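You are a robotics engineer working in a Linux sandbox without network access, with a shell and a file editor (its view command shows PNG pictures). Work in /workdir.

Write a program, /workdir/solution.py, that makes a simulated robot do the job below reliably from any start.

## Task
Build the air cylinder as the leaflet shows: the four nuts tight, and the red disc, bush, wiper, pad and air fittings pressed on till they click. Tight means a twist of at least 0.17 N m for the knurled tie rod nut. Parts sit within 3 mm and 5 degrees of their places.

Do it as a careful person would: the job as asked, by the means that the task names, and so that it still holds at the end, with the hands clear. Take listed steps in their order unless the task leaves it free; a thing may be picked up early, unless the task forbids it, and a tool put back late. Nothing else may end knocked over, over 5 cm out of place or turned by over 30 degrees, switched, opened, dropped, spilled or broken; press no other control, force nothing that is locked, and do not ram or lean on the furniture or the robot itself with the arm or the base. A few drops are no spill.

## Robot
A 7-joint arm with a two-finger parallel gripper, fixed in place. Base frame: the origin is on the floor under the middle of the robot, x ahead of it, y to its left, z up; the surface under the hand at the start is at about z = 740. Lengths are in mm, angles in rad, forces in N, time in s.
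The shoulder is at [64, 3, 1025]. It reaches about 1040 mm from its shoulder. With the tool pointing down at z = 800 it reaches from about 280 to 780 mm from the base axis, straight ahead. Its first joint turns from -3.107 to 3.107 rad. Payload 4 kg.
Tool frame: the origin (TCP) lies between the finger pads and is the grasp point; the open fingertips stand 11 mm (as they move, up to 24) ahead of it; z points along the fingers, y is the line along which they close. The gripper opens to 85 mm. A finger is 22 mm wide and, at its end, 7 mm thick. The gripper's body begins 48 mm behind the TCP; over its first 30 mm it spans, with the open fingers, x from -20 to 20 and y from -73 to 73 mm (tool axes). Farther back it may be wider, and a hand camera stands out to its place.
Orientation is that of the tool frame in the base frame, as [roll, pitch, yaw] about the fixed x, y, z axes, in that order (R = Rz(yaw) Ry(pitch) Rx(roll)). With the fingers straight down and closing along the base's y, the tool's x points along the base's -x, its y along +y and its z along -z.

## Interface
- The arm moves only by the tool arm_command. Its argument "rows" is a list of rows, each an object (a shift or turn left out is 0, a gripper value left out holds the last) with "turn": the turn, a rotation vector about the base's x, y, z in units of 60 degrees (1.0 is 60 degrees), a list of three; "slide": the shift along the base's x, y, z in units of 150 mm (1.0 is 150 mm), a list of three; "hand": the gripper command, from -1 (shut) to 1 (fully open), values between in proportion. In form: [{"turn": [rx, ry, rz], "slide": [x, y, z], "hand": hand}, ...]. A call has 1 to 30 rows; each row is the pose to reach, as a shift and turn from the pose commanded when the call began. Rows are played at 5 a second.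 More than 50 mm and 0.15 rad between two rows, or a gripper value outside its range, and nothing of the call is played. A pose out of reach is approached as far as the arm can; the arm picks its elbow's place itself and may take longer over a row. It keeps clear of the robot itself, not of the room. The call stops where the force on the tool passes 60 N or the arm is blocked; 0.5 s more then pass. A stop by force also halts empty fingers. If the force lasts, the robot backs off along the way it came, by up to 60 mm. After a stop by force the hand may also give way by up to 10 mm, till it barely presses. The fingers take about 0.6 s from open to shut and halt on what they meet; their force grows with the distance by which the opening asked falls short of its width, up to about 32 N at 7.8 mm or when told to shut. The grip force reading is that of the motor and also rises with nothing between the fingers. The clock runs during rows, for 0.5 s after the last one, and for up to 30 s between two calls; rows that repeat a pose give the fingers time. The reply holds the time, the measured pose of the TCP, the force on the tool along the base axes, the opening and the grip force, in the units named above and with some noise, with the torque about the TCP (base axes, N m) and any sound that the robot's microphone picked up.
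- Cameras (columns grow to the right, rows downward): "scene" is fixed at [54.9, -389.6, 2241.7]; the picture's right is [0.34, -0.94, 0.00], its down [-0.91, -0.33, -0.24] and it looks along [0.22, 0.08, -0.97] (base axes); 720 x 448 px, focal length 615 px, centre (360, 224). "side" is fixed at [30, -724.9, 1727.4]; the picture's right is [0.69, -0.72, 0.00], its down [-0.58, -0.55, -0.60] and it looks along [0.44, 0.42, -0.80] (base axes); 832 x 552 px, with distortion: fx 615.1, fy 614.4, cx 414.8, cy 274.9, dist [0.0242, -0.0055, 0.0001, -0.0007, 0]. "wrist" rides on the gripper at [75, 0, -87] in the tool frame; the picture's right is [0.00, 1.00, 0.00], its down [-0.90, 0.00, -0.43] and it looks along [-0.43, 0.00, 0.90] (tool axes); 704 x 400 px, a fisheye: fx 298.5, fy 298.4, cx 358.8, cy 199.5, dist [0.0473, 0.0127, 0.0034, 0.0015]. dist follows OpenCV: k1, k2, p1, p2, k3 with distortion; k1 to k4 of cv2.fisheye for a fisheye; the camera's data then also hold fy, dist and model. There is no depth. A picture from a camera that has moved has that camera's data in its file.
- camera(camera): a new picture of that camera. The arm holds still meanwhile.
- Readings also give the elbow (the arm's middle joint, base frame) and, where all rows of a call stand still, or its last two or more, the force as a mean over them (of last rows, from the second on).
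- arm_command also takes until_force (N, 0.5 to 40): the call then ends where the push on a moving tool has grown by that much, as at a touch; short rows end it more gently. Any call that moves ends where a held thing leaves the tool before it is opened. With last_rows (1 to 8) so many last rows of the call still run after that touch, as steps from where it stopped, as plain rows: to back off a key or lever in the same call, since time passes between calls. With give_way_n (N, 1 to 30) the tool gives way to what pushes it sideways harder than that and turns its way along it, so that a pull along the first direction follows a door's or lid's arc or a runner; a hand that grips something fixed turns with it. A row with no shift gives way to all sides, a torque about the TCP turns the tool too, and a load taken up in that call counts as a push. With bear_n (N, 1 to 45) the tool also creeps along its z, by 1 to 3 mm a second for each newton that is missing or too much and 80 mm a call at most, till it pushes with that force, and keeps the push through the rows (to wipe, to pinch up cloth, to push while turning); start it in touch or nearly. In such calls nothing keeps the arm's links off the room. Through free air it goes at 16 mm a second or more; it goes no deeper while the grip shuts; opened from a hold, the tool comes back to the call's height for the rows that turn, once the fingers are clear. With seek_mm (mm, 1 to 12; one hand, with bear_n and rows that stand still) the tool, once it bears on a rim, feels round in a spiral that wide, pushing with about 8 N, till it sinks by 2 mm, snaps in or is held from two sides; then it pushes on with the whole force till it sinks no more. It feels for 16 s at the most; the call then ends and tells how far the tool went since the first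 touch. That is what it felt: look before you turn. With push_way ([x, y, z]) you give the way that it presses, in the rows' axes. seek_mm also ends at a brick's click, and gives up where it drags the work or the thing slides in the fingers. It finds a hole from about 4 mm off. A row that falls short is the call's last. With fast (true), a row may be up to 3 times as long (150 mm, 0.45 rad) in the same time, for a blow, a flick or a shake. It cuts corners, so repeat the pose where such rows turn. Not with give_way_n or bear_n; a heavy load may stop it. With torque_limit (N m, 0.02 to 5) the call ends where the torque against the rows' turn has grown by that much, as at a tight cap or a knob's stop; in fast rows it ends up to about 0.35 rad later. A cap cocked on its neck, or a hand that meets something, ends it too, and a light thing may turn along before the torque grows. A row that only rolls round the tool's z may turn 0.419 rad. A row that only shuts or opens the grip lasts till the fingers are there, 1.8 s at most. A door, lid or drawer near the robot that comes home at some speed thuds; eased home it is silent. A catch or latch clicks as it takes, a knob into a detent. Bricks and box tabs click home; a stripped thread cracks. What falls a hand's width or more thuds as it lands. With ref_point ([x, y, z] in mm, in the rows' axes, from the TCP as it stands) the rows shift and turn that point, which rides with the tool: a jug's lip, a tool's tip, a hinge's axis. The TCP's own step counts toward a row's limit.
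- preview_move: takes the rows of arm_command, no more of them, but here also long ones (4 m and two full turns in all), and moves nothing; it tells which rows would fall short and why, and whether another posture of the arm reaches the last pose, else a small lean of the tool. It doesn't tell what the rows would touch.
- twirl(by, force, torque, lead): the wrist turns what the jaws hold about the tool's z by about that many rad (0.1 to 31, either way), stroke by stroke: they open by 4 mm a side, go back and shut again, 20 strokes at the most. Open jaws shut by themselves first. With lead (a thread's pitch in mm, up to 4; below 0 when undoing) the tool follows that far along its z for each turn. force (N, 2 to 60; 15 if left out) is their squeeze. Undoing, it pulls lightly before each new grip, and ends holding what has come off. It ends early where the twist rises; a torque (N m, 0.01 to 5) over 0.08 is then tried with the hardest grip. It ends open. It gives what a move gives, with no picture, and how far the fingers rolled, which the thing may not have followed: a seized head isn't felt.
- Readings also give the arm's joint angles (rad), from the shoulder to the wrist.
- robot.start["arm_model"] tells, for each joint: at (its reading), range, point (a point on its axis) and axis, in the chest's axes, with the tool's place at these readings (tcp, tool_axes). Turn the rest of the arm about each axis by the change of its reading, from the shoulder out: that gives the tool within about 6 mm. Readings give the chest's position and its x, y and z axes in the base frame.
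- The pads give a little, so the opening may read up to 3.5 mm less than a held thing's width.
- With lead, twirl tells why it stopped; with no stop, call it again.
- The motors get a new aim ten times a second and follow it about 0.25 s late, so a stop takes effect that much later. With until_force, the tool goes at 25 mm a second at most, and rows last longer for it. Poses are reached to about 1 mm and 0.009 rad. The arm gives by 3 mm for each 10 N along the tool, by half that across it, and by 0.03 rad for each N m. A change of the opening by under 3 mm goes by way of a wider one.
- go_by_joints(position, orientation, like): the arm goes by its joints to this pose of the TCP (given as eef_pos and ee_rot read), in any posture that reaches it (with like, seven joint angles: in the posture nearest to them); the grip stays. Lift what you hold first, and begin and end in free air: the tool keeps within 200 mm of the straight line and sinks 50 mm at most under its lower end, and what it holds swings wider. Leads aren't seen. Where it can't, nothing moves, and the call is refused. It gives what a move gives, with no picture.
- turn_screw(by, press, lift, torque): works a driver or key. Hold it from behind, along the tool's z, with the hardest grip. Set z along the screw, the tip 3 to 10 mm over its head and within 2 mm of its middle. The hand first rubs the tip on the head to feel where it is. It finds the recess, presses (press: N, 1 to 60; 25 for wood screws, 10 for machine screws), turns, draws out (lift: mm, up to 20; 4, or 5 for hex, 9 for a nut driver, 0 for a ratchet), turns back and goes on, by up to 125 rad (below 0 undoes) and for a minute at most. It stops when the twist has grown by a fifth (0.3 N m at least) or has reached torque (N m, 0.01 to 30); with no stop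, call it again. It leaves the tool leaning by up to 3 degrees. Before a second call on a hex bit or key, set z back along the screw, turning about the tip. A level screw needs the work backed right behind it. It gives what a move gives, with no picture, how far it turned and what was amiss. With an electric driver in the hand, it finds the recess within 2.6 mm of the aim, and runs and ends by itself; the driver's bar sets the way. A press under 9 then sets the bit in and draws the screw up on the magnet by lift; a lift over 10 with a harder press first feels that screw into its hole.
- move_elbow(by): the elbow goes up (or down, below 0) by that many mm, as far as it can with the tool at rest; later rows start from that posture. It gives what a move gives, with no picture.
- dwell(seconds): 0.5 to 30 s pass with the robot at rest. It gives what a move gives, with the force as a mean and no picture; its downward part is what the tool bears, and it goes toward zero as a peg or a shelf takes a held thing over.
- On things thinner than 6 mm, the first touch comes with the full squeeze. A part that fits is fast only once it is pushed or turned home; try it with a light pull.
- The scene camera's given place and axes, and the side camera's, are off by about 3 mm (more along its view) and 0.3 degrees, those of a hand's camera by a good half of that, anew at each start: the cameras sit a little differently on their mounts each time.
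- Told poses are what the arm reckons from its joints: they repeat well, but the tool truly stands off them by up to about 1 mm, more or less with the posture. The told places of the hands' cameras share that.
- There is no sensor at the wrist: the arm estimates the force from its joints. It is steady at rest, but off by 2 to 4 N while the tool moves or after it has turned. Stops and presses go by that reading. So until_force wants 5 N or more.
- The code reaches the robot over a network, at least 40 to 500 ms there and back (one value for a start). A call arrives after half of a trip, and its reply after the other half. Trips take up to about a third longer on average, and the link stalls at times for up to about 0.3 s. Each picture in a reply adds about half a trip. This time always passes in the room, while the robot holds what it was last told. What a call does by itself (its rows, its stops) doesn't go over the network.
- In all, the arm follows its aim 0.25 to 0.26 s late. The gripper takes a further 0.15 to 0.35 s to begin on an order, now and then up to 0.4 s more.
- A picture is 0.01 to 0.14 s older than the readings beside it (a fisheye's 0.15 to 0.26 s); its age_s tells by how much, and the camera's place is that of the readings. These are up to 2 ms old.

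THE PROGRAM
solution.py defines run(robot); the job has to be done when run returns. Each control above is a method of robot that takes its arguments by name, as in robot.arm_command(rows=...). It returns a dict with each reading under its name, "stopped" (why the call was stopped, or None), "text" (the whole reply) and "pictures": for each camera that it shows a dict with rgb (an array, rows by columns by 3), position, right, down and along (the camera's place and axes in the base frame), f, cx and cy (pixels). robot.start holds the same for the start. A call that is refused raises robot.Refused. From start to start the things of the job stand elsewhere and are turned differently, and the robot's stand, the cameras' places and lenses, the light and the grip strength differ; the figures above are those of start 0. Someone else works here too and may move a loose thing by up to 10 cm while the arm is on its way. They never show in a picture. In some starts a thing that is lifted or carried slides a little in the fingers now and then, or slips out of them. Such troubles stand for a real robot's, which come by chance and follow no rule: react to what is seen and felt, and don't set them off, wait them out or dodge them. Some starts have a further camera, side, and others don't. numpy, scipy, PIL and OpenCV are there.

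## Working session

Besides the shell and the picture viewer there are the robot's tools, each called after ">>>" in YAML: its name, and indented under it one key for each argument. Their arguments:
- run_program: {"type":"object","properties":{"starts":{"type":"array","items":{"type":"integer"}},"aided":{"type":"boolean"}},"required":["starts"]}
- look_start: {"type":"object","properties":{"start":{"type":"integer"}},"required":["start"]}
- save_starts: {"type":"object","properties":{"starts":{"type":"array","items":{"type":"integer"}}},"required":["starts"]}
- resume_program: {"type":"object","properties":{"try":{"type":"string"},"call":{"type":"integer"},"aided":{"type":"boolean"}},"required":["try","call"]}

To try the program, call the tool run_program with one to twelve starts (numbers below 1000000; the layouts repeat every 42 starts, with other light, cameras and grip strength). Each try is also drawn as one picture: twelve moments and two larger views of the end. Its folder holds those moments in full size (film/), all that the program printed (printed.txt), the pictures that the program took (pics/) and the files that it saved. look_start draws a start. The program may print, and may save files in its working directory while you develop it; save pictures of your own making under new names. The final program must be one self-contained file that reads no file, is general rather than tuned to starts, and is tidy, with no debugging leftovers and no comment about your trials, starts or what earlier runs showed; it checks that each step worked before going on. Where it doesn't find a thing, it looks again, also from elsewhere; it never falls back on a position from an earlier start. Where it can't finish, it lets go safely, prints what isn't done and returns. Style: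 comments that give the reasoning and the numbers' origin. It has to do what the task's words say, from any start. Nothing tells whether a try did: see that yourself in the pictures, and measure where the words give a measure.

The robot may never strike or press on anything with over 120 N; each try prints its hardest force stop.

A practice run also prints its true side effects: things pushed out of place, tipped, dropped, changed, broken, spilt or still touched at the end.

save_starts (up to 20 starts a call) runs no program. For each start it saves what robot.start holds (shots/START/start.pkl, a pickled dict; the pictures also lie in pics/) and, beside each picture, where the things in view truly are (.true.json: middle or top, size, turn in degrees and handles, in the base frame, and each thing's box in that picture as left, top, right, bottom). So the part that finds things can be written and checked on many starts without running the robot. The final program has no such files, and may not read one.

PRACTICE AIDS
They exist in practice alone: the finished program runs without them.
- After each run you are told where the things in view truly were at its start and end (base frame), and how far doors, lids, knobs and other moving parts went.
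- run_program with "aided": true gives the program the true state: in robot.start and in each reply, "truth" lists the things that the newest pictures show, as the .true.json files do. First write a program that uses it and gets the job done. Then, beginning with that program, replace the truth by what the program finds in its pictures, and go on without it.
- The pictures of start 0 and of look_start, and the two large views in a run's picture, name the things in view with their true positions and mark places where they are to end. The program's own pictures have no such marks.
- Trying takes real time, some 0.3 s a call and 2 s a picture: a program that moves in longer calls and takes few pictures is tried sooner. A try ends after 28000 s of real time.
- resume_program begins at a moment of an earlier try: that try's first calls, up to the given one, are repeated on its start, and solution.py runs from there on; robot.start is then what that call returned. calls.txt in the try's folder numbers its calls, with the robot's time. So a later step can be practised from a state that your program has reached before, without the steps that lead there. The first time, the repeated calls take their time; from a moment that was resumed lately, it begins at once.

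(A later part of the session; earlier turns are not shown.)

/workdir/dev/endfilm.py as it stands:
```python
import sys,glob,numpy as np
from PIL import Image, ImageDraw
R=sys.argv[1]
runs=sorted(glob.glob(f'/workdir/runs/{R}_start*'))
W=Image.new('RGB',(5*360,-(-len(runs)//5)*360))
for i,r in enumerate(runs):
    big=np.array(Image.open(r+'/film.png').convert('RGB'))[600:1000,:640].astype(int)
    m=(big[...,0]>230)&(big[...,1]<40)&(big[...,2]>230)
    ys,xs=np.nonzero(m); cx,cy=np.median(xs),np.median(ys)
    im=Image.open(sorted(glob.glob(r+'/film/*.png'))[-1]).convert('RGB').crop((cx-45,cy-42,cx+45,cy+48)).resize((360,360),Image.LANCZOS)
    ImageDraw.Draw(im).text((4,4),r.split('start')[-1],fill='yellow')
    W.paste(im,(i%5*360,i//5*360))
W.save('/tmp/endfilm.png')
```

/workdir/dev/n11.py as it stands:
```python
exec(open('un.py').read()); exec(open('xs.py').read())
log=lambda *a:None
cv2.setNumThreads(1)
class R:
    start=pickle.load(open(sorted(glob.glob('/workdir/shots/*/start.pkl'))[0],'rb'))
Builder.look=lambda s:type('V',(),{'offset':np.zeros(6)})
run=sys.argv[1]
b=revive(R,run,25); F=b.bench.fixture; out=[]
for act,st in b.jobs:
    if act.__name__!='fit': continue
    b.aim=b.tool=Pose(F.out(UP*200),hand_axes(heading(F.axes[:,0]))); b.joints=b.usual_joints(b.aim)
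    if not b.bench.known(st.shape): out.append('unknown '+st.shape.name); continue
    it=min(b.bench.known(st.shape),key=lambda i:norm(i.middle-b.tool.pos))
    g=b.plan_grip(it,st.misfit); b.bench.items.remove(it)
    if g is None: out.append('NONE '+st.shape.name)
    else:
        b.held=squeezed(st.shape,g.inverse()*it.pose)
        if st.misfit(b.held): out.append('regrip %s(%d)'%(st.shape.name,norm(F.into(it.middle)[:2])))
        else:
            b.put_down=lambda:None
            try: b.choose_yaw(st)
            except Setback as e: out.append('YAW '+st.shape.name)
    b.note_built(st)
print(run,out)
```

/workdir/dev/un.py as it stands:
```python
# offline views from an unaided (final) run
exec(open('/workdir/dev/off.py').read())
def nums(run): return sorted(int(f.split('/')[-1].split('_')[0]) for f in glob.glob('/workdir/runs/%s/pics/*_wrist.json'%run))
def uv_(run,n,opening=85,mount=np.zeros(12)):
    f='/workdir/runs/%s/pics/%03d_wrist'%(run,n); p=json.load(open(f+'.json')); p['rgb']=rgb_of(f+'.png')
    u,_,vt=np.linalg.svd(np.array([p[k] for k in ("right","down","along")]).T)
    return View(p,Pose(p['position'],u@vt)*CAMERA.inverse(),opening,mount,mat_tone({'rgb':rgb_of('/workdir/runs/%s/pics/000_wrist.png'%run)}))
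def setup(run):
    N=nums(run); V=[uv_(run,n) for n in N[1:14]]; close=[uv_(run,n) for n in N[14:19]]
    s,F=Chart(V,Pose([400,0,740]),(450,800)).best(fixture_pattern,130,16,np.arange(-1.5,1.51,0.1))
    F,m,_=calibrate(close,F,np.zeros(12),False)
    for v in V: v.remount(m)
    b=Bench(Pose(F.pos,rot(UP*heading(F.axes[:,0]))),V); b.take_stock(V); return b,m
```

>>> resume_program:
  try: "062_start129"
  call: 147

```text
start 129: the program ran to its end; ended at 385 s after 32 calls; force stops 0; side effects: none; picture: runs/068_start129/film.png
truly, at the start (base frame, mm): barrel seal middle [577.0, -49.0, 742.0], turned -92.0 degrees; piston rod middle [295.0, -81.0, 808.0], turned 48.0 degrees; piston seal middle [503.0, 145.0, 751.0], turned -62.0 degrees; sensor ring middle [612.0, 215.0, 743.0], turned -70.0 degrees; cushion ring middle [411.0, 129.0, 750.0], turned -82.0 degrees; cylinder barrel middle [524.0, -341.0, 772.0], turned -91.0 degrees; cylinder head middle [595.0, -465.0, 758.0], turned 103.0 degrees; retaining disc middle [422.0, 39.0, 752.0], turned -93.0 degrees; knurled tie rod nut middle [312.0, 87.0, 751.0], turned -2.0 degrees; knurled tie rod nut middle [432.0, -34.0, 751.0], turned -49.0 degrees; knurled tie rod nut middle [276.0, -376.0, 751.0], turned 75.0 degrees; knurled tie rod nut middle [271.0, -453.0, 751.0], turned 62.0 degrees; rod bush middle [358.0, -238.0, 752.0], turned -129.0 degrees; rod wiper ring middle [435.0, 195.0, 752.0], turned -99.0 degrees; pressure pad middle [353.0, 218.0, 752.0], turned 115.0 degrees; air fitting middle [347.0, -328.0, 755.0], turned 91.0 degrees
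truly, at the end (base frame, mm): barrel seal middle [460.0, -149.0, 774.0], turned -92.0 degrees; piston rod middle [460.0, -150.0, 835.0], turned 49.0 degrees; piston seal middle [460.0, -150.0, 792.0], turned -43.0 degrees; sensor ring middle [460.0, -150.0, 799.0], turned -76.0 degrees; cushion ring middle [460.0, -149.0, 813.0], turned -14.0 degrees; cylinder barrel middle [524.0, -341.0, 772.0], turned -91.0 degrees; cylinder head middle [595.0, -465.0, 758.0], turned 103.0 degrees; retaining disc middle [460.0, -150.0, 806.0], turned -91.0 degrees; knurled tie rod nut middle [312.0, 87.0, 751.0], turned -2.0 degrees; knurled tie rod nut middle [432.0, -34.0, 751.0], turned -49.0 degrees; knurled tie rod nut middle [276.0, -376.0, 751.0], turned 75.0 degrees; knurled tie rod nut middle [271.0, -453.0, 751.0], turned 62.0 degrees; rod bush middle [358.0, -238.0, 752.0], turned -129.0 degrees; rod wiper ring middle [435.0, 195.0, 752.0], turned -99.0 degrees; pressure pad middle [353.0, 218.0, 752.0], turned 115.0 degrees; air fitting middle [347.0, -328.0, 755.0], turned 91.0 degrees
```

```bash
cd /workdir; for r in 067 068; do grep -v pic runs/${r}_start129/log.txt | grep -v find | cut -c1-150 | tail -n 24; done; cat /tmp/n11.txt
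```

```text
calib [ 459.79 -150.    740.37] [ 0.5  -0.25 -0.62] [-0.85  1.08  2.81] [ 0.61 -0.57 -0.14] 18 18 0.17044452697389895
  #2 2  [396.9, 314.1, 820.3] y-1.36 l0.01 -0.34 F [-0.6, 0.1, -1.9] o 43.7 0.0 el -250 q5-7 1.5 2.0 3.1 t 344.3  
  #3 12 until=10 [396.4, 314.3, 819.9] y-2.93 l0.34 0.00 F [-0.1, 1.3, 0.4] o 43.7 0.0 el -223 q5-7 1.2 1.6 1.6 t 347.3  
  #4 move_elbow by=300 [397.0, 314.0, 820.3] y-2.92 l0.34 0.00 F [0.0, 2.2, 0.6] o 43.7 0.1 el -12 q5-7 0.3 1.1 2.2 t 350.4  ['out of reach, approache
  #11 9 until=6 [399.7, 308.4, 765.7] y-2.09 l-0.00 -0.26 F [-0.2, 0.7, 0.8] o 33.4 20.9 el 129 q5-7 -0.5 1.1 -2.4 t 346.6 stopped in row 9: the force
  #12 2  [399.7, 308.4, 765.7] y-2.09 l-0.00 -0.26 F [-0.4, 0.6, 0.6] o 44.1 0.0 el 130 q5-7 -0.5 1.1 -2.4 t 347.9  
  #13 2  [401.9, 312.0, 785.6] y-2.09 l-0.00 -0.26 F [-0.4, 0.0, -0.5] o 44.1 0.0 el 128 q5-7 -0.5 1.2 -2.4 t 348.9  
  #14 25  [385.0, 297.2, 1029.8] y0.74 l0.00 0.00 F [-1.1, 2.1, 1.3] o 44.1 0.1 el 7 q5-7 -0.0 1.3 0.0 t 354.8  
  #15 go_by_joints  [385.1, 296.8, 1029.7] y0.73 l0.00 0.00 F [-1.0, 2.0, 1.0] o 44.1 0.0 el -3 q5-7 -0.0 1.3 0.0 t 356.0  
  #16 7  [400.5, 309.6, 853.5] y0.79 l-0.00 -0.00 F [-2.1, 1.5, 0.6] o 46.0 0.0 el -6 q5-7 0.0 0.8 0.1 t 358.5  
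  recheck cushion ring 1 [400.   310.1  743.39] moved [-0.66 -0.04  0.  ] tilt 0.0 s 0.85 False
  #18 14 until=10 [400.4, 310.8, 783.6] y0.79 l-0.00 -0.00 F [1.0, 0.0, 1.1] o 46.0 0.0 el -7 q5-7 0.0 0.6 0.0 t 362.8  
  recheck cushion ring 2 [399.58 309.85 743.39] moved [-0.42 -0.24  0.  ] tilt 0.0 s 0.85 False
  #20 4 until=6 [400.0, 310.0, 764.6] y0.79 l-0.00 -0.00 F [-0.6, 0.0, -0.9] o 46.0 0.0 el -7 q5-7 0.0 0.6 0.0 t 365.4  
  #21 2  [400.0, 310.1, 764.8] y0.79 l-0.00 -0.00 F [-0.5, 0.2, -0.9] o 33.4 20.9 el -7 q5-7 0.0 0.6 0.0 t 366.8  
HELD cushion ring [-0.47 -0.   24.41] pitch -0.000
  #22 4  [399.8, 309.9, 795.1] y0.79 l-0.00 -0.00 F [-0.1, 0.5, -1.1] o 33.4 20.5 el -7 q5-7 0.0 0.7 0.0 t 368.2  
  #23 18  [459.3, -148.7, 939.0] y1.57 l0.01 0.00 F [-0.6, -0.1, -1.1] o 33.4 20.7 el -45 q5-7 0.2 1.0 1.8 t 373.1  
  hold cushion ring | [-0.4 -0.1 -0.2] -0.00 s=0.95 | [-0.1 -0.1 -0.6] 0.00 s=0.83 | [ 0.1 -0.  -0.9] -0.00 s=0.65 
  #25 2  [459.9, -148.9, 935.5] y1.57 l-0.00 -0.00 F [-0.1, -0.9, -1.2] o 33.4 20.7 el -45 q5-7 0.1 1.0 1.8 t 374.5  
  #26 4 until=6 [460.0, -148.8, 916.1] y1.57 l-0.00 -0.00 F [0.8, 0.8, 1.6] o 33.4 21.1 el -47 q5-7 0.2 1.0 1.8 t 375.9  
  #27 2  [460.1, -148.9, 918.4] y1.57 l-0.00 -0.00 F [1.3, 0.2, 1.0] o 33.4 21.1 el -46 q5-7 0.2 1.0 1.8 t 376.9  
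  #28 2  [459.7, -149.1, 916.0] y1.57 l-0.00 -0.00 F [1.6, 0.7, 0.4] o 33.4 20.3 el -46 q5-7 0.2 1.0 1.8 t 377.9  
  #29 19 until=6 [459.7, -149.2, 859.4] y1.57 l-0.00 -0.00 F [-1.8, -0.6, 1.4] o 33.4 20.5 el -50 q5-7 0.2 0.8 1.7 t 382.3  
  foot 94.8 [ 0.08 -0.04]
  #30 2  [459.8, -149.2, 859.6] y1.57 l-0.00 -0.00 F [-1.9, -0.6, 1.1] o 44.5 0.1 el -50 q5-7 0.2 0.8 1.7 t 383.5  
  #31 5  [459.7, -148.6, 939.2] y1.57 l-0.00 -0.00 F [-1.2, 0.2, -0.1] o 44.8 0.0 el -45 q5-7 0.2 1.0 1.8 t 385.1  
  seen cushion ring 1 [-0.18 -0.37  0.45] tilt 0.4 s 0.76
061_start117 ['regrip cylinder head(354)']
061_start114 ['regrip cylinder head(385)']
061_start116 ['regrip cylinder barrel(425)', 'regrip cylinder head(374)']
061_start119 ['regrip sensor ring(408)', 'regrip cylinder head(277)']
061_start120 []
061_start121 ['regrip tie rod nut(191)', 'regrip rod bush(207)']
061_start122 ['regrip piston seal(330)', 'regrip cushion ring(284)', 'regrip tie rod nut(165)', 'regrip tie rod nut(196)', 'regrip tie rod nut(258)', 'regrip rod wiper ring(385)']
061_start118 ['regrip sensor ring(323)', 'regrip cushion ring(249)', 'regrip cylinder head(385)', 'regrip tie rod nut(199)']
061_start152 ['regrip cushion ring(207)', 'regrip rod bush(192)']
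061_start123 ['regrip cushion ring(298)', 'regrip tie rod nut(113)', 'regrip tie rod nut(142)', 'regrip pressure pad(203)']
062_start125 ['regrip sensor ring(285)', 'regrip cylinder head(368)', 'regrip rod wiper ring(383)']
062_start126 ['regrip piston rod(224)', 'regrip cushion ring(278)', 'regrip cylinder head(388)', 'regrip rod wiper ring(370)', 'regrip pressure pad(202)']
062_start128 ['regrip cylinder barrel(428)']
062_start127 ['regrip sensor ring(389)']
062_start130 ['regrip piston rod(257)', 'regrip sensor ring(401)', 'regrip cylinder barrel(403)']
062_start129 ['regrip piston seal(298)', 'regrip cushion ring(284)', 'regrip cylinder head(358)', 'regrip tie rod nut(279)']
```

```bash
cd /workdir/dev; pkill -f n11.py; pkill xargs; ./fin && cp ../solution.py final_v6.py && diff final_v5.py final_v6.py
```

```text
2323 lines 118509 bytes
189,190c189,190
<     """Points all over the gripper (7 mm apart), the wrist, the camera and the wrist's housing
<     opposite, in the tool's frame."""
---
>     """Points all over the gripper (7 mm apart), the wrist, the gripper's collar (measured by
>     touch), the camera and the wrist's housing opposite, in the tool's frame."""
196c196,197
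<     points += [r * level(a * np.pi / 12) - UP * 80 for a in range(24) for r in (26, 34, 42)]
---
>     points += [r * level(a * np.pi / 12) - UP * z for a in range(24)
>                for r, z in ((26, 80), (34, 80), (42, 80), (48, 83), (54, 83), (54, 108))]
476,477c477,478
<         """Bearing, radius, height, yaw and lean. The yaw lies within half a turn of the outward
<         direction, as the last joint's range does, so no way between two crosses its end."""
---
>         """Bearing, radius, height, yaw and lean. The yaw is counted the way that the last joint
>         is wound from the outward direction, so no way between two crosses that joint's end."""
479c480,482
<         outward = self.bearing(self.wrist(pose))
---
>         here = norm(self.tool.turn_to(pose)) < 0.1 and norm(self.tool.into(pose.pos)[:2]) < 10
>         joints = self.joints if here else self.usual_joints(pose)
>         wound = self.bearing(self.wrist(pose)) + joints[6]
481c484
<                    wrap(yaw - outward) + outward, *lean)
---
>                    wrap(yaw - wound) + wound, *lean)
553a557,565
>     def unwind(self):
>         """With the last joint at its end, the arm drops its elbow to roll on, and soon can hardly
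>         move. So the hand rolls back a quarter turn, and the elbow is raised again."""
>         if abs(self.joints[6]) > self.limits[6, 1] - 0.03:
>             roll = np.sign(self.joints[6]) * np.pi / 2  # the joint counts against the tool's z
>             self.touch(self.aim.turned(self.aim.axis * roll, self.aim.pos), 10)
>             self.call("move_elbow", by=300)
>             self._forget_aim()
> 
1385c1397
<         self.bad_grips = []
---
>         self.bad_grips, self.shoves = [], []
1579c1591
<                                 for bad in self.bad_grips if norm(bad.pos - tool.pos) < 8)
---
>                                 for bad in self.bad_grips if norm(bad.pos - tool.pos) < 8) ** 2
1615c1627,1628
<         """Pushes a part that the fingers can't get round toward the open, if there is a way."""
---
>         """Pushes a part that the fingers can't get round toward the open, if there is a way. One
>         that was taken before from the same spot has not moved the part, and comes last."""
1629a1643
>                     cost += 8 * sum(norm(start.pos - tried.pos) < 6 for tried in self.shoves)
1636a1651
>             self.shoves.append(start)
1639c1654,1655
<             self.touch(self.aim.shifted(push), 8)
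---
>             if norm(self.tool.pos - start.pos) < 10:  # else the hand sits on something
>                 self.touch(self.aim.shifted(push), 8)
1917a1934
>         self.unwind()
```

>>> run_program:
  starts: [135,136,137,138,139,140,141,142,143,144]

```text
start 135: the program ran to its end; ended at 1446 s after 592 calls; force stops 0; side effects: none; picture: runs/069_start135/film.png
truly, at the start (base frame, mm): barrel seal middle [505.0, 447.0, 746.0], turned -46.0 degrees; piston rod middle [672.0, -42.0, 808.0], turned 18.0 degrees; piston seal middle [450.0, 559.0, 744.0], turned -40.0 degrees; sensor ring middle [478.0, 639.0, 743.0], turned -78.0 degrees; cushion ring middle [379.0, 478.0, 743.0], turned -38.0 degrees; cylinder barrel middle [750.0, 200.0, 772.0], turned 135.0 degrees; cylinder head middle [844.0, 100.0, 758.0], turned -68.0 degrees; retaining disc middle [417.0, 396.0, 752.0], turned -45.0 degrees; knurled tie rod nut middle [594.0, 472.0, 751.0], turned 25.0 degrees; knurled tie rod nut middle [546.0, 516.0, 751.0], turned 177.0 degrees; knurled tie rod nut middle [711.0, 278.0, 751.0], turned 147.0 degrees; knurled tie rod nut middle [423.0, 154.0, 751.0], turned -178.0 degrees; rod bush middle [492.0, 179.0, 752.0], turned 53.0 degrees; rod wiper ring middle [298.0, 502.0, 752.0], turned -54.0 degrees; pressure pad middle [332.0, 340.0, 752.0], turned 88.0 degrees; air fitting middle [588.0, 150.0, 755.0], turned -164.0 degrees
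truly, at the end (base frame, mm): barrel seal middle [573.0, 290.0, 774.0], turned -51.0 degrees; piston rod middle [573.0, 290.0, 835.0], turned 18.0 degrees; piston seal middle [572.0, 290.0, 792.0], turned -50.0 degrees; sensor ring middle [573.0, 290.0, 799.0], turned -81.0 degrees; cushion ring middle [573.0, 290.0, 813.0], turned -34.0 degrees; cylinder barrel middle [572.0, 291.0, 808.0], turned 134.0 degrees; cylinder head middle [583.0, 279.0, 852.0], turned -46.0 degrees; retaining disc middle [573.0, 290.0, 806.0], turned -49.0 degrees; knurled tie rod nut middle [615.0, 290.0, 869.0], turned -40.0 degrees; knurled tie rod nut middle [530.0, 290.0, 869.0], turned -170.0 degrees; knurled tie rod nut middle [573.0, 332.0, 869.0], turned 108.0 degrees; knurled tie rod nut middle [573.0, 247.0, 869.0], turned -172.0 degrees; rod bush middle [572.0, 290.0, 866.0], turned 86.0 degrees; rod wiper ring middle [572.0, 290.0, 882.0], turned -56.0 degrees; pressure pad middle [573.0, 290.0, 903.0], turned 88.0 degrees; air fitting middle [613.0, 249.0, 863.0], turned -165.0 degrees
Trying again to fit the cylinder head: the cylinder head has turned in the fingers.
Trying again to fit the cylinder head: the cylinder head has turned in the fingers.

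start 136: the program ran to its end; ended at 1739 s after 755 calls; force stops 0; side effects: none; picture: runs/069_start136/film.png
truly, at the start (base frame, mm): barrel seal middle [552.0, 16.0, 747.0], turned -89.0 degrees; piston rod middle [589.0, -396.0, 756.0], turned 51.0 degrees; piston seal middle [617.0, 139.0, 744.0], turned -124.0 degrees; sensor ring middle [698.0, 139.0, 743.0], turned -110.0 degrees; cushion ring middle [488.0, 130.0, 750.0], turned -93.0 degrees; cylinder barrel middle [605.0, -320.0, 772.0], turned -73.0 degrees; cylinder head middle [336.0, -531.0, 758.0], turned -6.0 degrees; retaining disc middle [477.0, 37.0, 752.0], turned -93.0 degrees; knurled tie rod nut middle [402.0, -78.0, 751.0], turned -106.0 degrees; knurled tie rod nut middle [615.0, -231.0, 751.0], turned -71.0 degrees; knurled tie rod nut middle [605.0, -63.0, 751.0], turned -64.0 degrees; knurled tie rod nut middle [375.0, 31.0, 751.0], turned 98.0 degrees; rod bush middle [379.0, -225.0, 752.0], turned -145.0 degrees; rod wiper ring middle [408.0, 140.0, 744.0], turned -87.0 degrees; pressure pad middle [341.0, 101.0, 752.0], turned 25.0 degrees; air fitting middle [605.0, -520.0, 755.0], turned 89.0 degrees
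truly, at the end (base frame, mm): barrel seal middle [510.0, -150.0, 774.0], turned -124.0 degrees; piston rod middle [510.0, -150.0, 835.0], turned 79.0 degrees; piston seal middle [510.0, -150.0, 792.0], turned -99.0 degrees; sensor ring middle [510.0, -149.0, 799.0], turned -105.0 degrees; cushion ring middle [510.0, -149.0, 813.0], turned -73.0 degrees; cylinder barrel middle [510.0, -150.0, 808.0], turned -79.0 degrees; cylinder head middle [510.0, -164.0, 852.0], turned -90.0 degrees; retaining disc middle [510.0, -150.0, 806.0], turned -96.0 degrees; knurled tie rod nut middle [480.0, -180.0, 869.0], turned -140.0 degrees; knurled tie rod nut middle [540.0, -180.0, 869.0], turned -68.0 degrees; knurled tie rod nut middle [540.0, -120.0, 869.0], turned -164.0 degrees; knurled tie rod nut middle [480.0, -120.0, 869.0], turned 82.0 degrees; rod bush middle [510.0, -149.0, 866.0], turned -113.0 degrees; rod wiper ring middle [510.0, -149.0, 882.0], turned -80.0 degrees; pressure pad middle [510.0, -150.0, 903.0], turned 11.0 degrees; air fitting middle [510.0, -92.0, 778.0], turned 87.0 degrees
Trying again to fit the barrel seal: the barrel seal could not be got between the fingers.
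Trying again to fit the piston rod: the piston rod does not go in.
Trying again to fit the tie rod nut: the tie rod nut has moved.

start 137: the program ran to its end; ended at 1318 s after 584 calls; force stops 0; side effects: none; picture: runs/069_start137/film.png
truly, at the start (base frame, mm): barrel seal middle [474.0, -320.0, 747.0], turned -105.0 degrees; piston rod middle [190.0, -333.0, 756.0], turned -2.0 degrees; piston seal middle [563.0, -271.0, 750.0], turned -138.0 degrees; sensor ring middle [670.0, -249.0, 743.0], turned -157.0 degrees; cushion ring middle [440.0, -162.0, 743.0], turned -147.0 degrees; cylinder barrel middle [16.0, -499.0, 772.0], turned 110.0 degrees; cylinder head middle [164.0, -704.0, 758.0], turned -48.0 degrees; retaining disc middle [428.0, -241.0, 752.0], turned -139.0 degrees; knurled tie rod nut middle [223.0, -292.0, 751.0], turned 39.0 degrees; knurled tie rod nut middle [175.0, -264.0, 751.0], turned 94.0 degrees; knurled tie rod nut middle [206.0, -579.0, 751.0], turned -22.0 degrees; knurled tie rod nut middle [57.0, -718.0, 751.0], turned 7.0 degrees; rod bush middle [443.0, -415.0, 752.0], turned -124.0 degrees; rod wiper ring middle [523.0, -199.0, 744.0], turned -114.0 degrees; pressure pad middle [474.0, -76.0, 752.0], turned 17.0 degrees; air fitting middle [275.0, -454.0, 765.0], turned 137.0 degrees
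truly, at the end (base frame, mm): barrel seal middle [326.0, -395.0, 774.0], turned -87.0 degrees; piston rod middle [325.0, -396.0, 835.0], turned -79.0 degrees; piston seal middle [325.0, -396.0, 792.0], turned 145.0 degrees; sensor ring middle [325.0, -396.0, 799.0], turned -150.0 degrees; cushion ring middle [325.0, -396.0, 813.0], turned -103.0 degrees; cylinder barrel middle [325.0, -395.0, 808.0], turned 109.0 degrees; cylinder head middle [314.0, -406.0, 852.0], turned -136.0 degrees; retaining disc middle [325.0, -396.0, 806.0], turned -155.0 degrees; knurled tie rod nut middle [368.0, -396.0, 869.0], turned 0.0 degrees; knurled tie rod nut middle [283.0, -396.0, 869.0], turned 63.0 degrees; knurled tie rod nut middle [325.0, -438.0, 869.0], turned -34.0 degrees; knurled tie rod nut middle [325.0, -354.0, 869.0], turned 15.0 degrees; rod bush middle [325.0, -396.0, 866.0], turned -110.0 degrees; rod wiper ring middle [325.0, -396.0, 882.0], turned 153.0 degrees; pressure pad middle [325.0, -396.0, 903.0], turned 16.0 degrees; air fitting middle [283.0, -436.0, 863.0], turned -121.0 degrees
Trying again to fit the air fitting: the air fitting hangs askew in the fingers.

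start 138: the program ran to its end; ended at 1384 s after 561 calls; force stops 0; side effects: none; picture: runs/069_start138/film.png
truly, at the start (base frame, mm): barrel seal middle [566.0, 40.0, 750.0], turned -93.0 degrees; piston rod middle [595.0, -497.0, 808.0], turned 132.0 degrees; piston seal middle [632.0, 130.0, 744.0], turned -102.0 degrees; sensor ring middle [636.0, 201.0, 743.0], turned -101.0 degrees; cushion ring middle [382.0, 33.0, 743.0], turned -100.0 degrees; cylinder barrel middle [721.0, -319.0, 772.0], turned -2.0 degrees; cylinder head middle [514.0, -600.0, 758.0], turned 168.0 degrees; retaining disc middle [475.0, 35.0, 752.0], turned -90.0 degrees; knurled tie rod nut middle [384.0, -324.0, 751.0], turned -159.0 degrees; knurled tie rod nut middle [352.0, -425.0, 751.0], turned -4.0 degrees; knurled tie rod nut middle [308.0, -213.0, 751.0], turned -74.0 degrees; knurled tie rod nut middle [642.0, -44.0, 751.0], turned -55.0 degrees; rod bush middle [654.0, -419.0, 752.0], turned -121.0 degrees; rod wiper ring middle [396.0, 187.0, 744.0], turned -76.0 degrees; pressure pad middle [388.0, -269.0, 752.0], turned -179.0 degrees; air fitting middle [577.0, -258.0, 755.0], turned -166.0 degrees
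truly, at the end (base frame, mm): barrel seal middle [510.0, -149.0, 774.0], turned -93.0 degrees; piston rod middle [510.0, -150.0, 835.0], turned 132.0 degrees; piston seal middle [510.0, -150.0, 792.0], turned -98.0 degrees; sensor ring middle [510.0, -150.0, 799.0], turned -136.0 degrees; cushion ring middle [510.0, -150.0, 813.0], turned -145.0 degrees; cylinder barrel middle [509.0, -150.0, 808.0], turned -3.0 degrees; cylinder head middle [510.0, -165.0, 852.0], turned -90.0 degrees; retaining disc middle [510.0, -150.0, 806.0], turned -93.0 degrees; knurled tie rod nut middle [540.0, -180.0, 869.0], turned 150.0 degrees; knurled tie rod nut middle [480.0, -120.0, 869.0], turned -4.0 degrees; knurled tie rod nut middle [480.0, -180.0, 869.0], turned -67.0 degrees; knurled tie rod nut middle [540.0, -120.0, 869.0], turned -79.0 degrees; rod bush middle [510.0, -150.0, 866.0], turned -107.0 degrees; rod wiper ring middle [510.0, -150.0, 882.0], turned -75.0 degrees; pressure pad middle [510.0, -150.0, 903.0], turned -179.0 degrees; air fitting middle [510.0, -92.0, 778.0], turned 13.0 degrees

start 139: the program ran to its end; ended at 1366 s after 593 calls; force stops 0; side effects: none; picture: runs/069_start139/film.png
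truly, at the start (base frame, mm): barrel seal middle [371.0, 479.0, 749.0], turned -45.0 degrees; piston rod middle [432.0, 130.0, 808.0], turned 178.0 degrees; piston seal middle [427.0, 568.0, 744.0], turned -18.0 degrees; sensor ring middle [387.0, 670.0, 743.0], turned -19.0 degrees; cushion ring middle [249.0, 366.0, 743.0], turned -64.0 degrees; cylinder barrel middle [811.0, 2.0, 772.0], turned -157.0 degrees; cylinder head middle [812.0, 178.0, 758.0], turned -153.0 degrees; retaining disc middle [345.0, 392.0, 752.0], turned -49.0 degrees; knurled tie rod nut middle [318.0, 191.0, 751.0], turned -157.0 degrees; knurled tie rod nut middle [560.0, 41.0, 751.0], turned -62.0 degrees; knurled tie rod nut middle [699.0, 274.0, 751.0], turned 104.0 degrees; knurled tie rod nut middle [639.0, 246.0, 751.0], turned 106.0 degrees; rod bush middle [571.0, -43.0, 752.0], turned -153.0 degrees; rod wiper ring middle [192.0, 467.0, 744.0], turned -67.0 degrees; pressure pad middle [524.0, 468.0, 752.0], turned 166.0 degrees; air fitting middle [629.0, 339.0, 755.0], turned 110.0 degrees
truly, at the end (base frame, mm): barrel seal middle [502.0, 291.0, 774.0], turned 0.0 degrees; piston rod middle [502.0, 290.0, 835.0], turned -153.0 degrees; piston seal middle [502.0, 290.0, 792.0], turned 37.0 degrees; sensor ring middle [502.0, 290.0, 799.0], turned -21.0 degrees; cushion ring middle [502.0, 290.0, 813.0], turned -112.0 degrees; cylinder barrel middle [502.0, 290.0, 808.0], turned -170.0 degrees; cylinder head middle [513.0, 280.0, 852.0], turned -45.0 degrees; retaining disc middle [502.0, 290.0, 806.0], turned -48.0 degrees; knurled tie rod nut middle [502.0, 332.0, 869.0], turned -177.0 degrees; knurled tie rod nut middle [544.0, 290.0, 869.0], turned -77.0 degrees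; knurled tie rod nut middle [460.0, 290.0, 869.0], turned 92.0 degrees; knurled tie rod nut middle [502.0, 247.0, 869.0], turned 99.0 degrees; rod bush middle [502.0, 290.0, 866.0], turned -138.0 degrees; rod wiper ring middle [502.0, 290.0, 882.0], turned -63.0 degrees; pressure pad middle [502.0, 290.0, 903.0], turned 167.0 degrees; air fitting middle [543.0, 249.0, 863.0], turned 108.0 degrees
Trying again to fit the cylinder barrel: the arm did not get through (stopped in row 8: the held thing left the tool; the commanded pose is now the measured one).

start 140: the program ran to its end; ended at 1362 s after 593 calls; force stops 0; side effects: none; picture: runs/069_start140/film.png
truly, at the start (base frame, mm): barrel seal middle [379.0, 599.0, 748.0], turned -40.0 degrees; piston rod middle [310.0, 345.0, 808.0], turned 139.0 degrees; piston seal middle [342.0, 683.0, 744.0], turned -47.0 degrees; sensor ring middle [293.0, 738.0, 743.0], turned -58.0 degrees; cushion ring middle [246.0, 524.0, 743.0], turned -50.0 degrees; cylinder barrel middle [620.0, 403.0, 772.0], turned 118.0 degrees; cylinder head middle [693.0, 292.0, 758.0], turned -37.0 degrees; retaining disc middle [313.0, 496.0, 752.0], turned -46.0 degrees; knurled tie rod nut middle [221.0, 479.0, 751.0], turned -47.0 degrees; knurled tie rod nut middle [455.0, 155.0, 751.0], turned -22.0 degrees; knurled tie rod nut middle [385.0, 284.0, 751.0], turned 3.0 degrees; knurled tie rod nut middle [815.0, 357.0, 751.0], turned 74.0 degrees; rod bush middle [717.0, 73.0, 752.0], turned 25.0 degrees; rod wiper ring middle [226.0, 640.0, 744.0], turned -77.0 degrees; pressure pad middle [152.0, 507.0, 752.0], turned -166.0 degrees; air fitting middle [530.0, 321.0, 755.0], turned 119.0 degrees
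truly, at the end (base frame, mm): barrel seal middle [467.0, 396.0, 774.0], turned -41.0 degrees; piston rod middle [467.0, 396.0, 835.0], turned -156.0 degrees; piston seal middle [467.0, 396.0, 792.0], turned 24.0 degrees; sensor ring middle [467.0, 396.0, 799.0], turned -62.0 degrees; cushion ring middle [466.0, 396.0, 813.0], turned -144.0 degrees; cylinder barrel middle [466.0, 396.0, 808.0], turned 119.0 degrees; cylinder head middle [477.0, 385.0, 852.0], turned -46.0 degrees; retaining disc middle [467.0, 396.0, 806.0], turned -44.0 degrees; knurled tie rod nut middle [509.0, 396.0, 869.0], turned -74.0 degrees; knurled tie rod nut middle [467.0, 354.0, 869.0], turned -36.0 degrees; knurled tie rod nut middle [467.0, 438.0, 869.0], turned -28.0 degrees; knurled tie rod nut middle [424.0, 396.0, 869.0], turned 6.0 degrees; rod bush middle [466.0, 396.0, 866.0], turned 28.0 degrees; rod wiper ring middle [466.0, 396.0, 882.0], turned -90.0 degrees; pressure pad middle [467.0, 396.0, 903.0], turned -167.0 degrees; air fitting middle [507.0, 355.0, 863.0], turned -77.0 degrees

start 141: the program ran to its end; ended at 1327 s after 556 calls; force stops 0; side effects: none; picture: runs/069_start141/film.png
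truly, at the start (base frame, mm): barrel seal middle [549.0, 140.0, 748.0], turned -86.0 degrees; piston rod middle [310.0, -178.0, 808.0], turned 94.0 degrees; piston seal middle [664.0, 72.0, 744.0], turned -88.0 degrees; sensor ring middle [647.0, 240.0, 743.0], turned -87.0 degrees; cushion ring middle [403.0, 135.0, 743.0], turned -66.0 degrees; cylinder barrel middle [355.0, -42.0, 772.0], turned 39.0 degrees; cylinder head middle [375.0, -292.0, 758.0], turned -108.0 degrees; retaining disc middle [475.0, 85.0, 752.0], turned -90.0 degrees; knurled tie rod nut middle [418.0, 298.0, 751.0], turned -2.0 degrees; knurled tie rod nut middle [615.0, -132.0, 751.0], turned 44.0 degrees; knurled tie rod nut middle [386.0, -437.0, 751.0], turned -102.0 degrees; knurled tie rod nut middle [585.0, -320.0, 751.0], turned 123.0 degrees; rod bush middle [639.0, -360.0, 752.0], turned 120.0 degrees; rod wiper ring middle [365.0, 198.0, 744.0], turned -71.0 degrees; pressure pad middle [374.0, 61.0, 752.0], turned 34.0 degrees; air fitting middle [517.0, -433.0, 755.0], turned 153.0 degrees
truly, at the end (base frame, mm): barrel seal middle [510.0, -99.0, 774.0], turned -131.0 degrees; piston rod middle [510.0, -99.0, 835.0], turned -22.0 degrees; piston seal middle [510.0, -99.0, 792.0], turned 112.0 degrees; sensor ring middle [510.0, -99.0, 799.0], turned -157.0 degrees; cushion ring middle [510.0, -99.0, 813.0], turned -105.0 degrees; cylinder barrel middle [510.0, -100.0, 808.0], turned 37.0 degrees; cylinder head middle [510.0, -114.0, 852.0], turned -90.0 degrees; retaining disc middle [510.0, -99.0, 806.0], turned -75.0 degrees; knurled tie rod nut middle [480.0, -70.0, 869.0], turned -9.0 degrees; knurled tie rod nut middle [540.0, -70.0, 869.0], turned -24.0 degrees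; knurled tie rod nut middle [540.0, -130.0, 869.0], turned -112.0 degrees; knurled tie rod nut middle [480.0, -130.0, 869.0], turned 121.0 degrees; rod bush middle [510.0, -99.0, 866.0], turned 135.0 degrees; rod wiper ring middle [510.0, -99.0, 882.0], turned -73.0 degrees; pressure pad middle [510.0, -99.0, 903.0], turned 34.0 degrees; air fitting middle [510.0, -157.0, 863.0], turned 151.0 degrees

start 142: the program ran to its end; ended at 1333 s after 498 calls; force stops 0; side effects: none; picture: runs/069_start142/film.png
truly, at the start (base frame, mm): barrel seal middle [592.0, 47.0, 748.0], turned -91.0 degrees; piston rod middle [586.0, -114.0, 808.0], turned 109.0 degrees; piston seal middle [564.0, 143.0, 752.0], turned -108.0 degrees; sensor ring middle [611.0, 223.0, 743.0], turned -97.0 degrees; cushion ring middle [428.0, 105.0, 743.0], turned -82.0 degrees; cylinder barrel middle [315.0, -306.0, 772.0], turned -108.0 degrees; cylinder head middle [624.0, -471.0, 758.0], turned 110.0 degrees; retaining disc middle [475.0, 35.0, 752.0], turned -90.0 degrees; knurled tie rod nut middle [382.0, -131.0, 751.0], turned 140.0 degrees; knurled tie rod nut middle [350.0, -430.0, 751.0], turned 147.0 degrees; knurled tie rod nut middle [552.0, -303.0, 751.0], turned -60.0 degrees; knurled tie rod nut middle [533.0, -27.0, 751.0], turned -37.0 degrees; rod bush middle [615.0, -372.0, 752.0], turned -4.0 degrees; rod wiper ring middle [419.0, 186.0, 744.0], turned -71.0 degrees; pressure pad middle [493.0, 258.0, 752.0], turned 178.0 degrees; air fitting middle [399.0, -519.0, 755.0], turned -31.0 degrees
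truly, at the end (base frame, mm): barrel seal middle [510.0, -149.0, 774.0], turned -46.0 degrees; piston rod middle [510.0, -150.0, 835.0], turned 109.0 degrees; piston seal middle [510.0, -150.0, 792.0], turned -120.0 degrees; sensor ring middle [510.0, -150.0, 799.0], turned -168.0 degrees; cushion ring middle [510.0, -150.0, 813.0], turned -129.0 degrees; cylinder barrel middle [510.0, -150.0, 808.0], turned -107.0 degrees; cylinder head middle [510.0, -165.0, 852.0], turned -91.0 degrees; retaining disc middle [510.0, -150.0, 806.0], turned -91.0 degrees; knurled tie rod nut middle [480.0, -180.0, 869.0], turned 94.0 degrees; knurled tie rod nut middle [480.0, -120.0, 869.0], turned 141.0 degrees; knurled tie rod nut middle [540.0, -180.0, 869.0], turned -54.0 degrees; knurled tie rod nut middle [540.0, -120.0, 869.0], turned -102.0 degrees; rod bush middle [510.0, -150.0, 866.0], turned 25.0 degrees; rod wiper ring middle [510.0, -150.0, 882.0], turned -73.0 degrees; pressure pad middle [510.0, -150.0, 903.0], turned 177.0 degrees; air fitting middle [510.0, -92.0, 778.0], turned -31.0 degrees

start 143: the program ran to its end; ended at 1537 s after 692 calls; force stops 0; side effects: none; picture: runs/069_start143/film.png
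truly, at the start (base frame, mm): barrel seal middle [546.0, 33.0, 746.0], turned -87.0 degrees; piston rod middle [468.0, -490.0, 808.0], turned -20.0 degrees; piston seal middle [551.0, 167.0, 750.0], turned -91.0 degrees; sensor ring middle [524.0, 299.0, 743.0], turned -89.0 degrees; cushion ring middle [409.0, 124.0, 743.0], turned -114.0 degrees; cylinder barrel middle [349.0, -83.0, 772.0], turned 80.0 degrees; cylinder head middle [690.0, -436.0, 758.0], turned 152.0 degrees; retaining disc middle [475.0, 85.0, 752.0], turned -90.0 degrees; knurled tie rod nut middle [309.0, 85.0, 751.0], turned 163.0 degrees; knurled tie rod nut middle [384.0, -225.0, 751.0], turned 142.0 degrees; knurled tie rod nut middle [386.0, 21.0, 751.0], turned -138.0 degrees; knurled tie rod nut middle [392.0, -279.0, 751.0], turned 101.0 degrees; rod bush middle [395.0, -156.0, 752.0], turned -57.0 degrees; rod wiper ring middle [417.0, 210.0, 744.0], turned -111.0 degrees; pressure pad middle [317.0, 159.0, 752.0], turned 122.0 degrees; air fitting middle [504.0, -241.0, 755.0], turned -83.0 degrees
truly, at the end (base frame, mm): barrel seal middle [510.0, -100.0, 774.0], turned -72.0 degrees; piston rod middle [510.0, -100.0, 835.0], turned -20.0 degrees; piston seal middle [510.0, -100.0, 792.0], turned -42.0 degrees; sensor ring middle [510.0, -100.0, 799.0], turned -118.0 degrees; cushion ring middle [510.0, -100.0, 813.0], turned -103.0 degrees; cylinder barrel middle [510.0, -100.0, 808.0], turned 78.0 degrees; cylinder head middle [510.0, -115.0, 852.0], turned -91.0 degrees; retaining disc middle [510.0, -100.0, 806.0], turned -103.0 degrees; knurled tie rod nut middle [540.0, -70.0, 869.0], turned 109.0 degrees; knurled tie rod nut middle [480.0, -130.0, 869.0], turned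 144.0 degrees; knurled tie rod nut middle [480.0, -70.0, 869.0], turned -65.0 degrees; knurled tie rod nut middle [540.0, -130.0, 869.0], turned 90.0 degrees; rod bush middle [510.0, -100.0, 866.0], turned -44.0 degrees; rod wiper ring middle [510.0, -100.0, 882.0], turned -108.0 degrees; pressure pad middle [510.0, -100.0, 903.0], turned 91.0 degrees; air fitting middle [509.0, -158.0, 863.0], turned 158.0 degrees
Trying again to fit the barrel seal: the barrel seal could not be got between the fingers.
Trying again to fit the cylinder head: the cylinder head has turned in the fingers.
Trying again to fit the tie rod nut: the arm did not get through (stopped in row 10: the held thing left the tool; the commanded pose is now the measured one).
Trying again to fit the air fitting: the air fitting hangs askew in the fingers.

start 144: the program ran to its end; ended at 1516 s after 642 calls; force stops 0; side effects: none; picture: runs/069_start144/film.png
truly, at the start (base frame, mm): barrel seal middle [549.0, 108.0, 746.0], turned -86.0 degrees; piston rod middle [316.0, -271.0, 808.0], turned -60.0 degrees; piston seal middle [573.0, 206.0, 752.0], turned -93.0 degrees; sensor ring middle [647.0, 236.0, 743.0], turned -116.0 degrees; cushion ring middle [462.0, 218.0, 750.0], turned -96.0 degrees; cylinder barrel middle [590.0, -296.0, 772.0], turned -85.0 degrees; cylinder head middle [342.0, -403.0, 758.0], turned 180.0 degrees; retaining disc middle [471.0, 138.0, 752.0], turned -89.0 degrees; knurled tie rod nut middle [394.0, 89.0, 751.0], turned 112.0 degrees; knurled tie rod nut middle [616.0, -23.0, 751.0], turned 36.0 degrees; knurled tie rod nut middle [301.0, -68.0, 751.0], turned 31.0 degrees; knurled tie rod nut middle [611.0, 25.0, 751.0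], turned 94.0 degrees; rod bush middle [383.0, -126.0, 752.0], turned -141.0 degrees; rod wiper ring middle [409.0, 307.0, 744.0], turned -67.0 degrees; pressure pad middle [386.0, 220.0, 752.0], turned 35.0 degrees; air fitting middle [346.0, -53.0, 755.0], turned -41.0 degrees
truly, at the end (base frame, mm): barrel seal middle [510.0, -50.0, 774.0], turned -103.0 degrees; piston rod middle [510.0, -50.0, 835.0], turned 28.0 degrees; piston seal middle [510.0, -50.0, 792.0], turned -15.0 degrees; sensor ring middle [510.0, -50.0, 799.0], turned -113.0 degrees; cushion ring middle [510.0, -49.0, 813.0], turned 169.0 degrees; cylinder barrel middle [510.0, -50.0, 808.0], turned -68.0 degrees; cylinder head middle [510.0, -64.0, 852.0], turned -91.0 degrees; retaining disc middle [510.0, -50.0, 806.0], turned -78.0 degrees; knurled tie rod nut middle [540.0, -80.0, 869.0], turned 97.0 degrees; knurled tie rod nut middle [540.0, -20.0, 869.0], turned -51.0 degrees; knurled tie rod nut middle [480.0, -20.0, 869.0], turned 11.0 degrees; knurled tie rod nut middle [480.0, -80.0, 869.0], turned 105.0 degrees; rod bush middle [510.0, -49.0, 866.0], turned -127.0 degrees; rod wiper ring middle [510.0, -49.0, 882.0], turned -68.0 degrees; pressure pad middle [510.0, -50.0, 903.0], turned 34.0 degrees; air fitting middle [509.0, -107.0, 863.0], turned 141.0 degrees
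Trying again to fit the cylinder barrel: the arm did not get through (stopped in row 1: the held thing left the tool; the commanded pose is now the measured one).
Trying again to fit the tie rod nut: the arm did not get through (stopped in row 10: the held thing left the tool; the commanded pose is now the measured one).
Trying again to fit the tie rod nut: the arm did not get through (stopped in row 1: the held thing left the tool; the commanded pose is now the measured one).
```

```bash
cd /workdir && cmp solution.py dev/final_v6.py && echo same && wc -l solution.py && python -m py_compile solution.py && python dev/endfilm.py 069; ls runs/069; grep -nE "open\(|np\.load|pickle|imread|imwrite|truth" solution.py | head
```

```text
same
2323 solution.pyls: cannot access 'runs/069': No such file or directory
```

```bash
cd /workdir && ls; ls runs | tail -15; cat dev/endfilm.py; ls -la /tmp/endfilm.png
```

```text
__pycache__
dev
pics
runs
shots
solution.py
start0
064_start132
065_start132
066_start129
067_start129
068_start129
069_start135
069_start136
069_start137
069_start138
069_start139
069_start140
069_start141
069_start142
069_start143
069_start144
import sys,glob,numpy as np
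from PIL import Image, ImageDraw
R=sys.argv[1]
runs=sorted(glob.glob(f'/workdir/runs/{R}_start*'))
W=Image.new('RGB',(5*360,-(-len(runs)//5)*360))
for i,r in enumerate(runs):
    big=np.array(Image.open(r+'/film.png').convert('RGB'))[600:1000,:640].astype(int)
    m=(big[...,0]>230)&(big[...,1]<40)&(big[...,2]>230)
    ys,xs=np.nonzero(m); cx,cy=np.median(xs),np.median(ys)
    im=Image.open(sorted(glob.glob(r+'/film/*.png'))[-1]).convert('RGB').crop((cx-45,cy-42,cx+45,cy+48)).resize((360,360),Image.LANCZOS)
    ImageDraw.Draw(im).text((4,4),r.split('start')[-1],fill='yellow')
    W.paste(im,(i%5*360,i//5*360))
W.save('/tmp/endfilm.png')
-rw-r--r-- 1 agent agent 898655 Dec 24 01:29 /tmp/endfilm.png
```

View /tmp/endfilm.png

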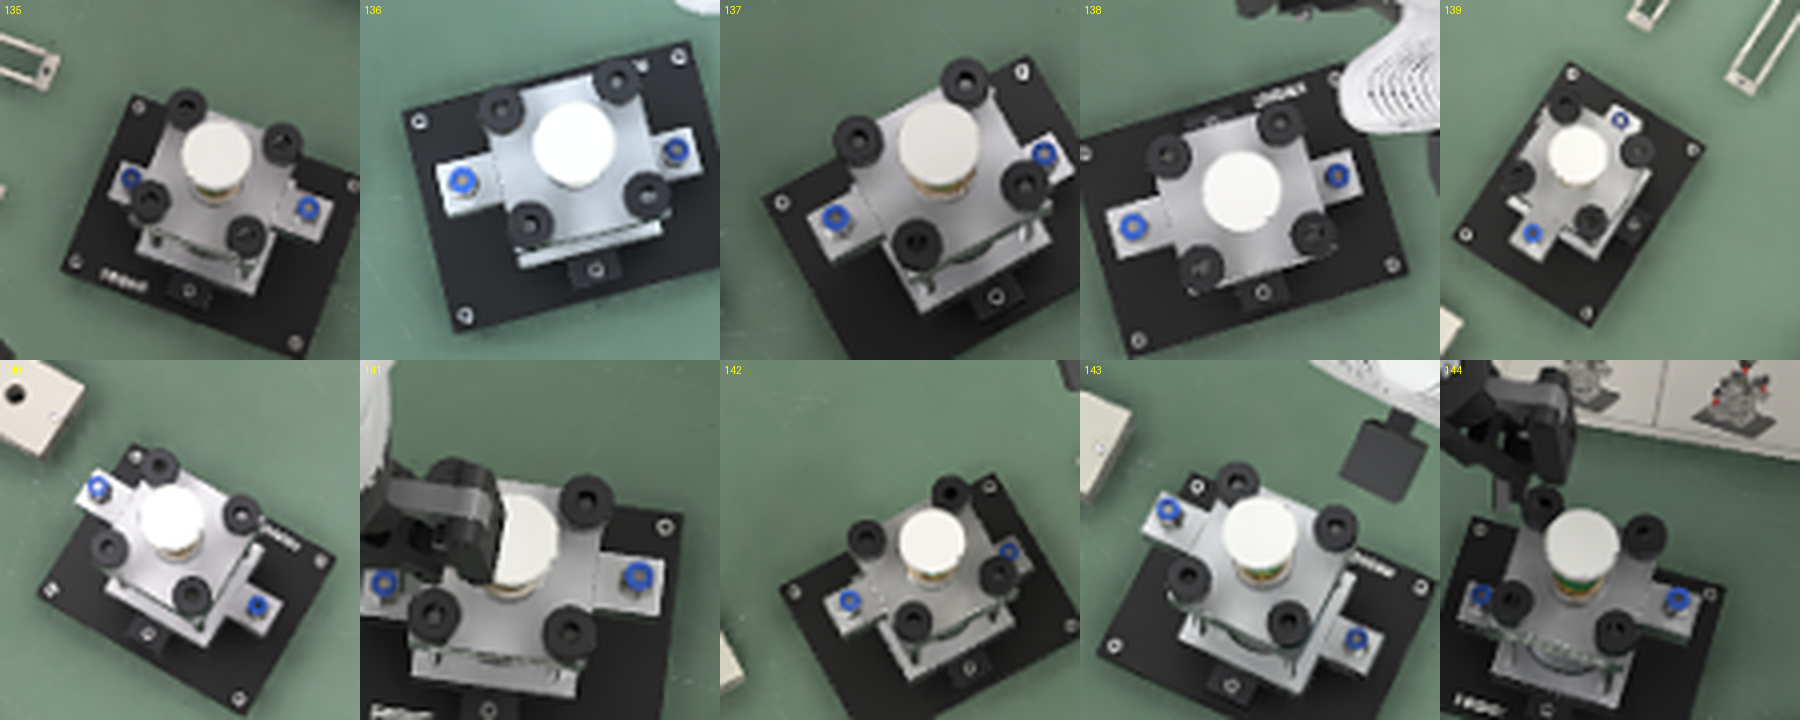

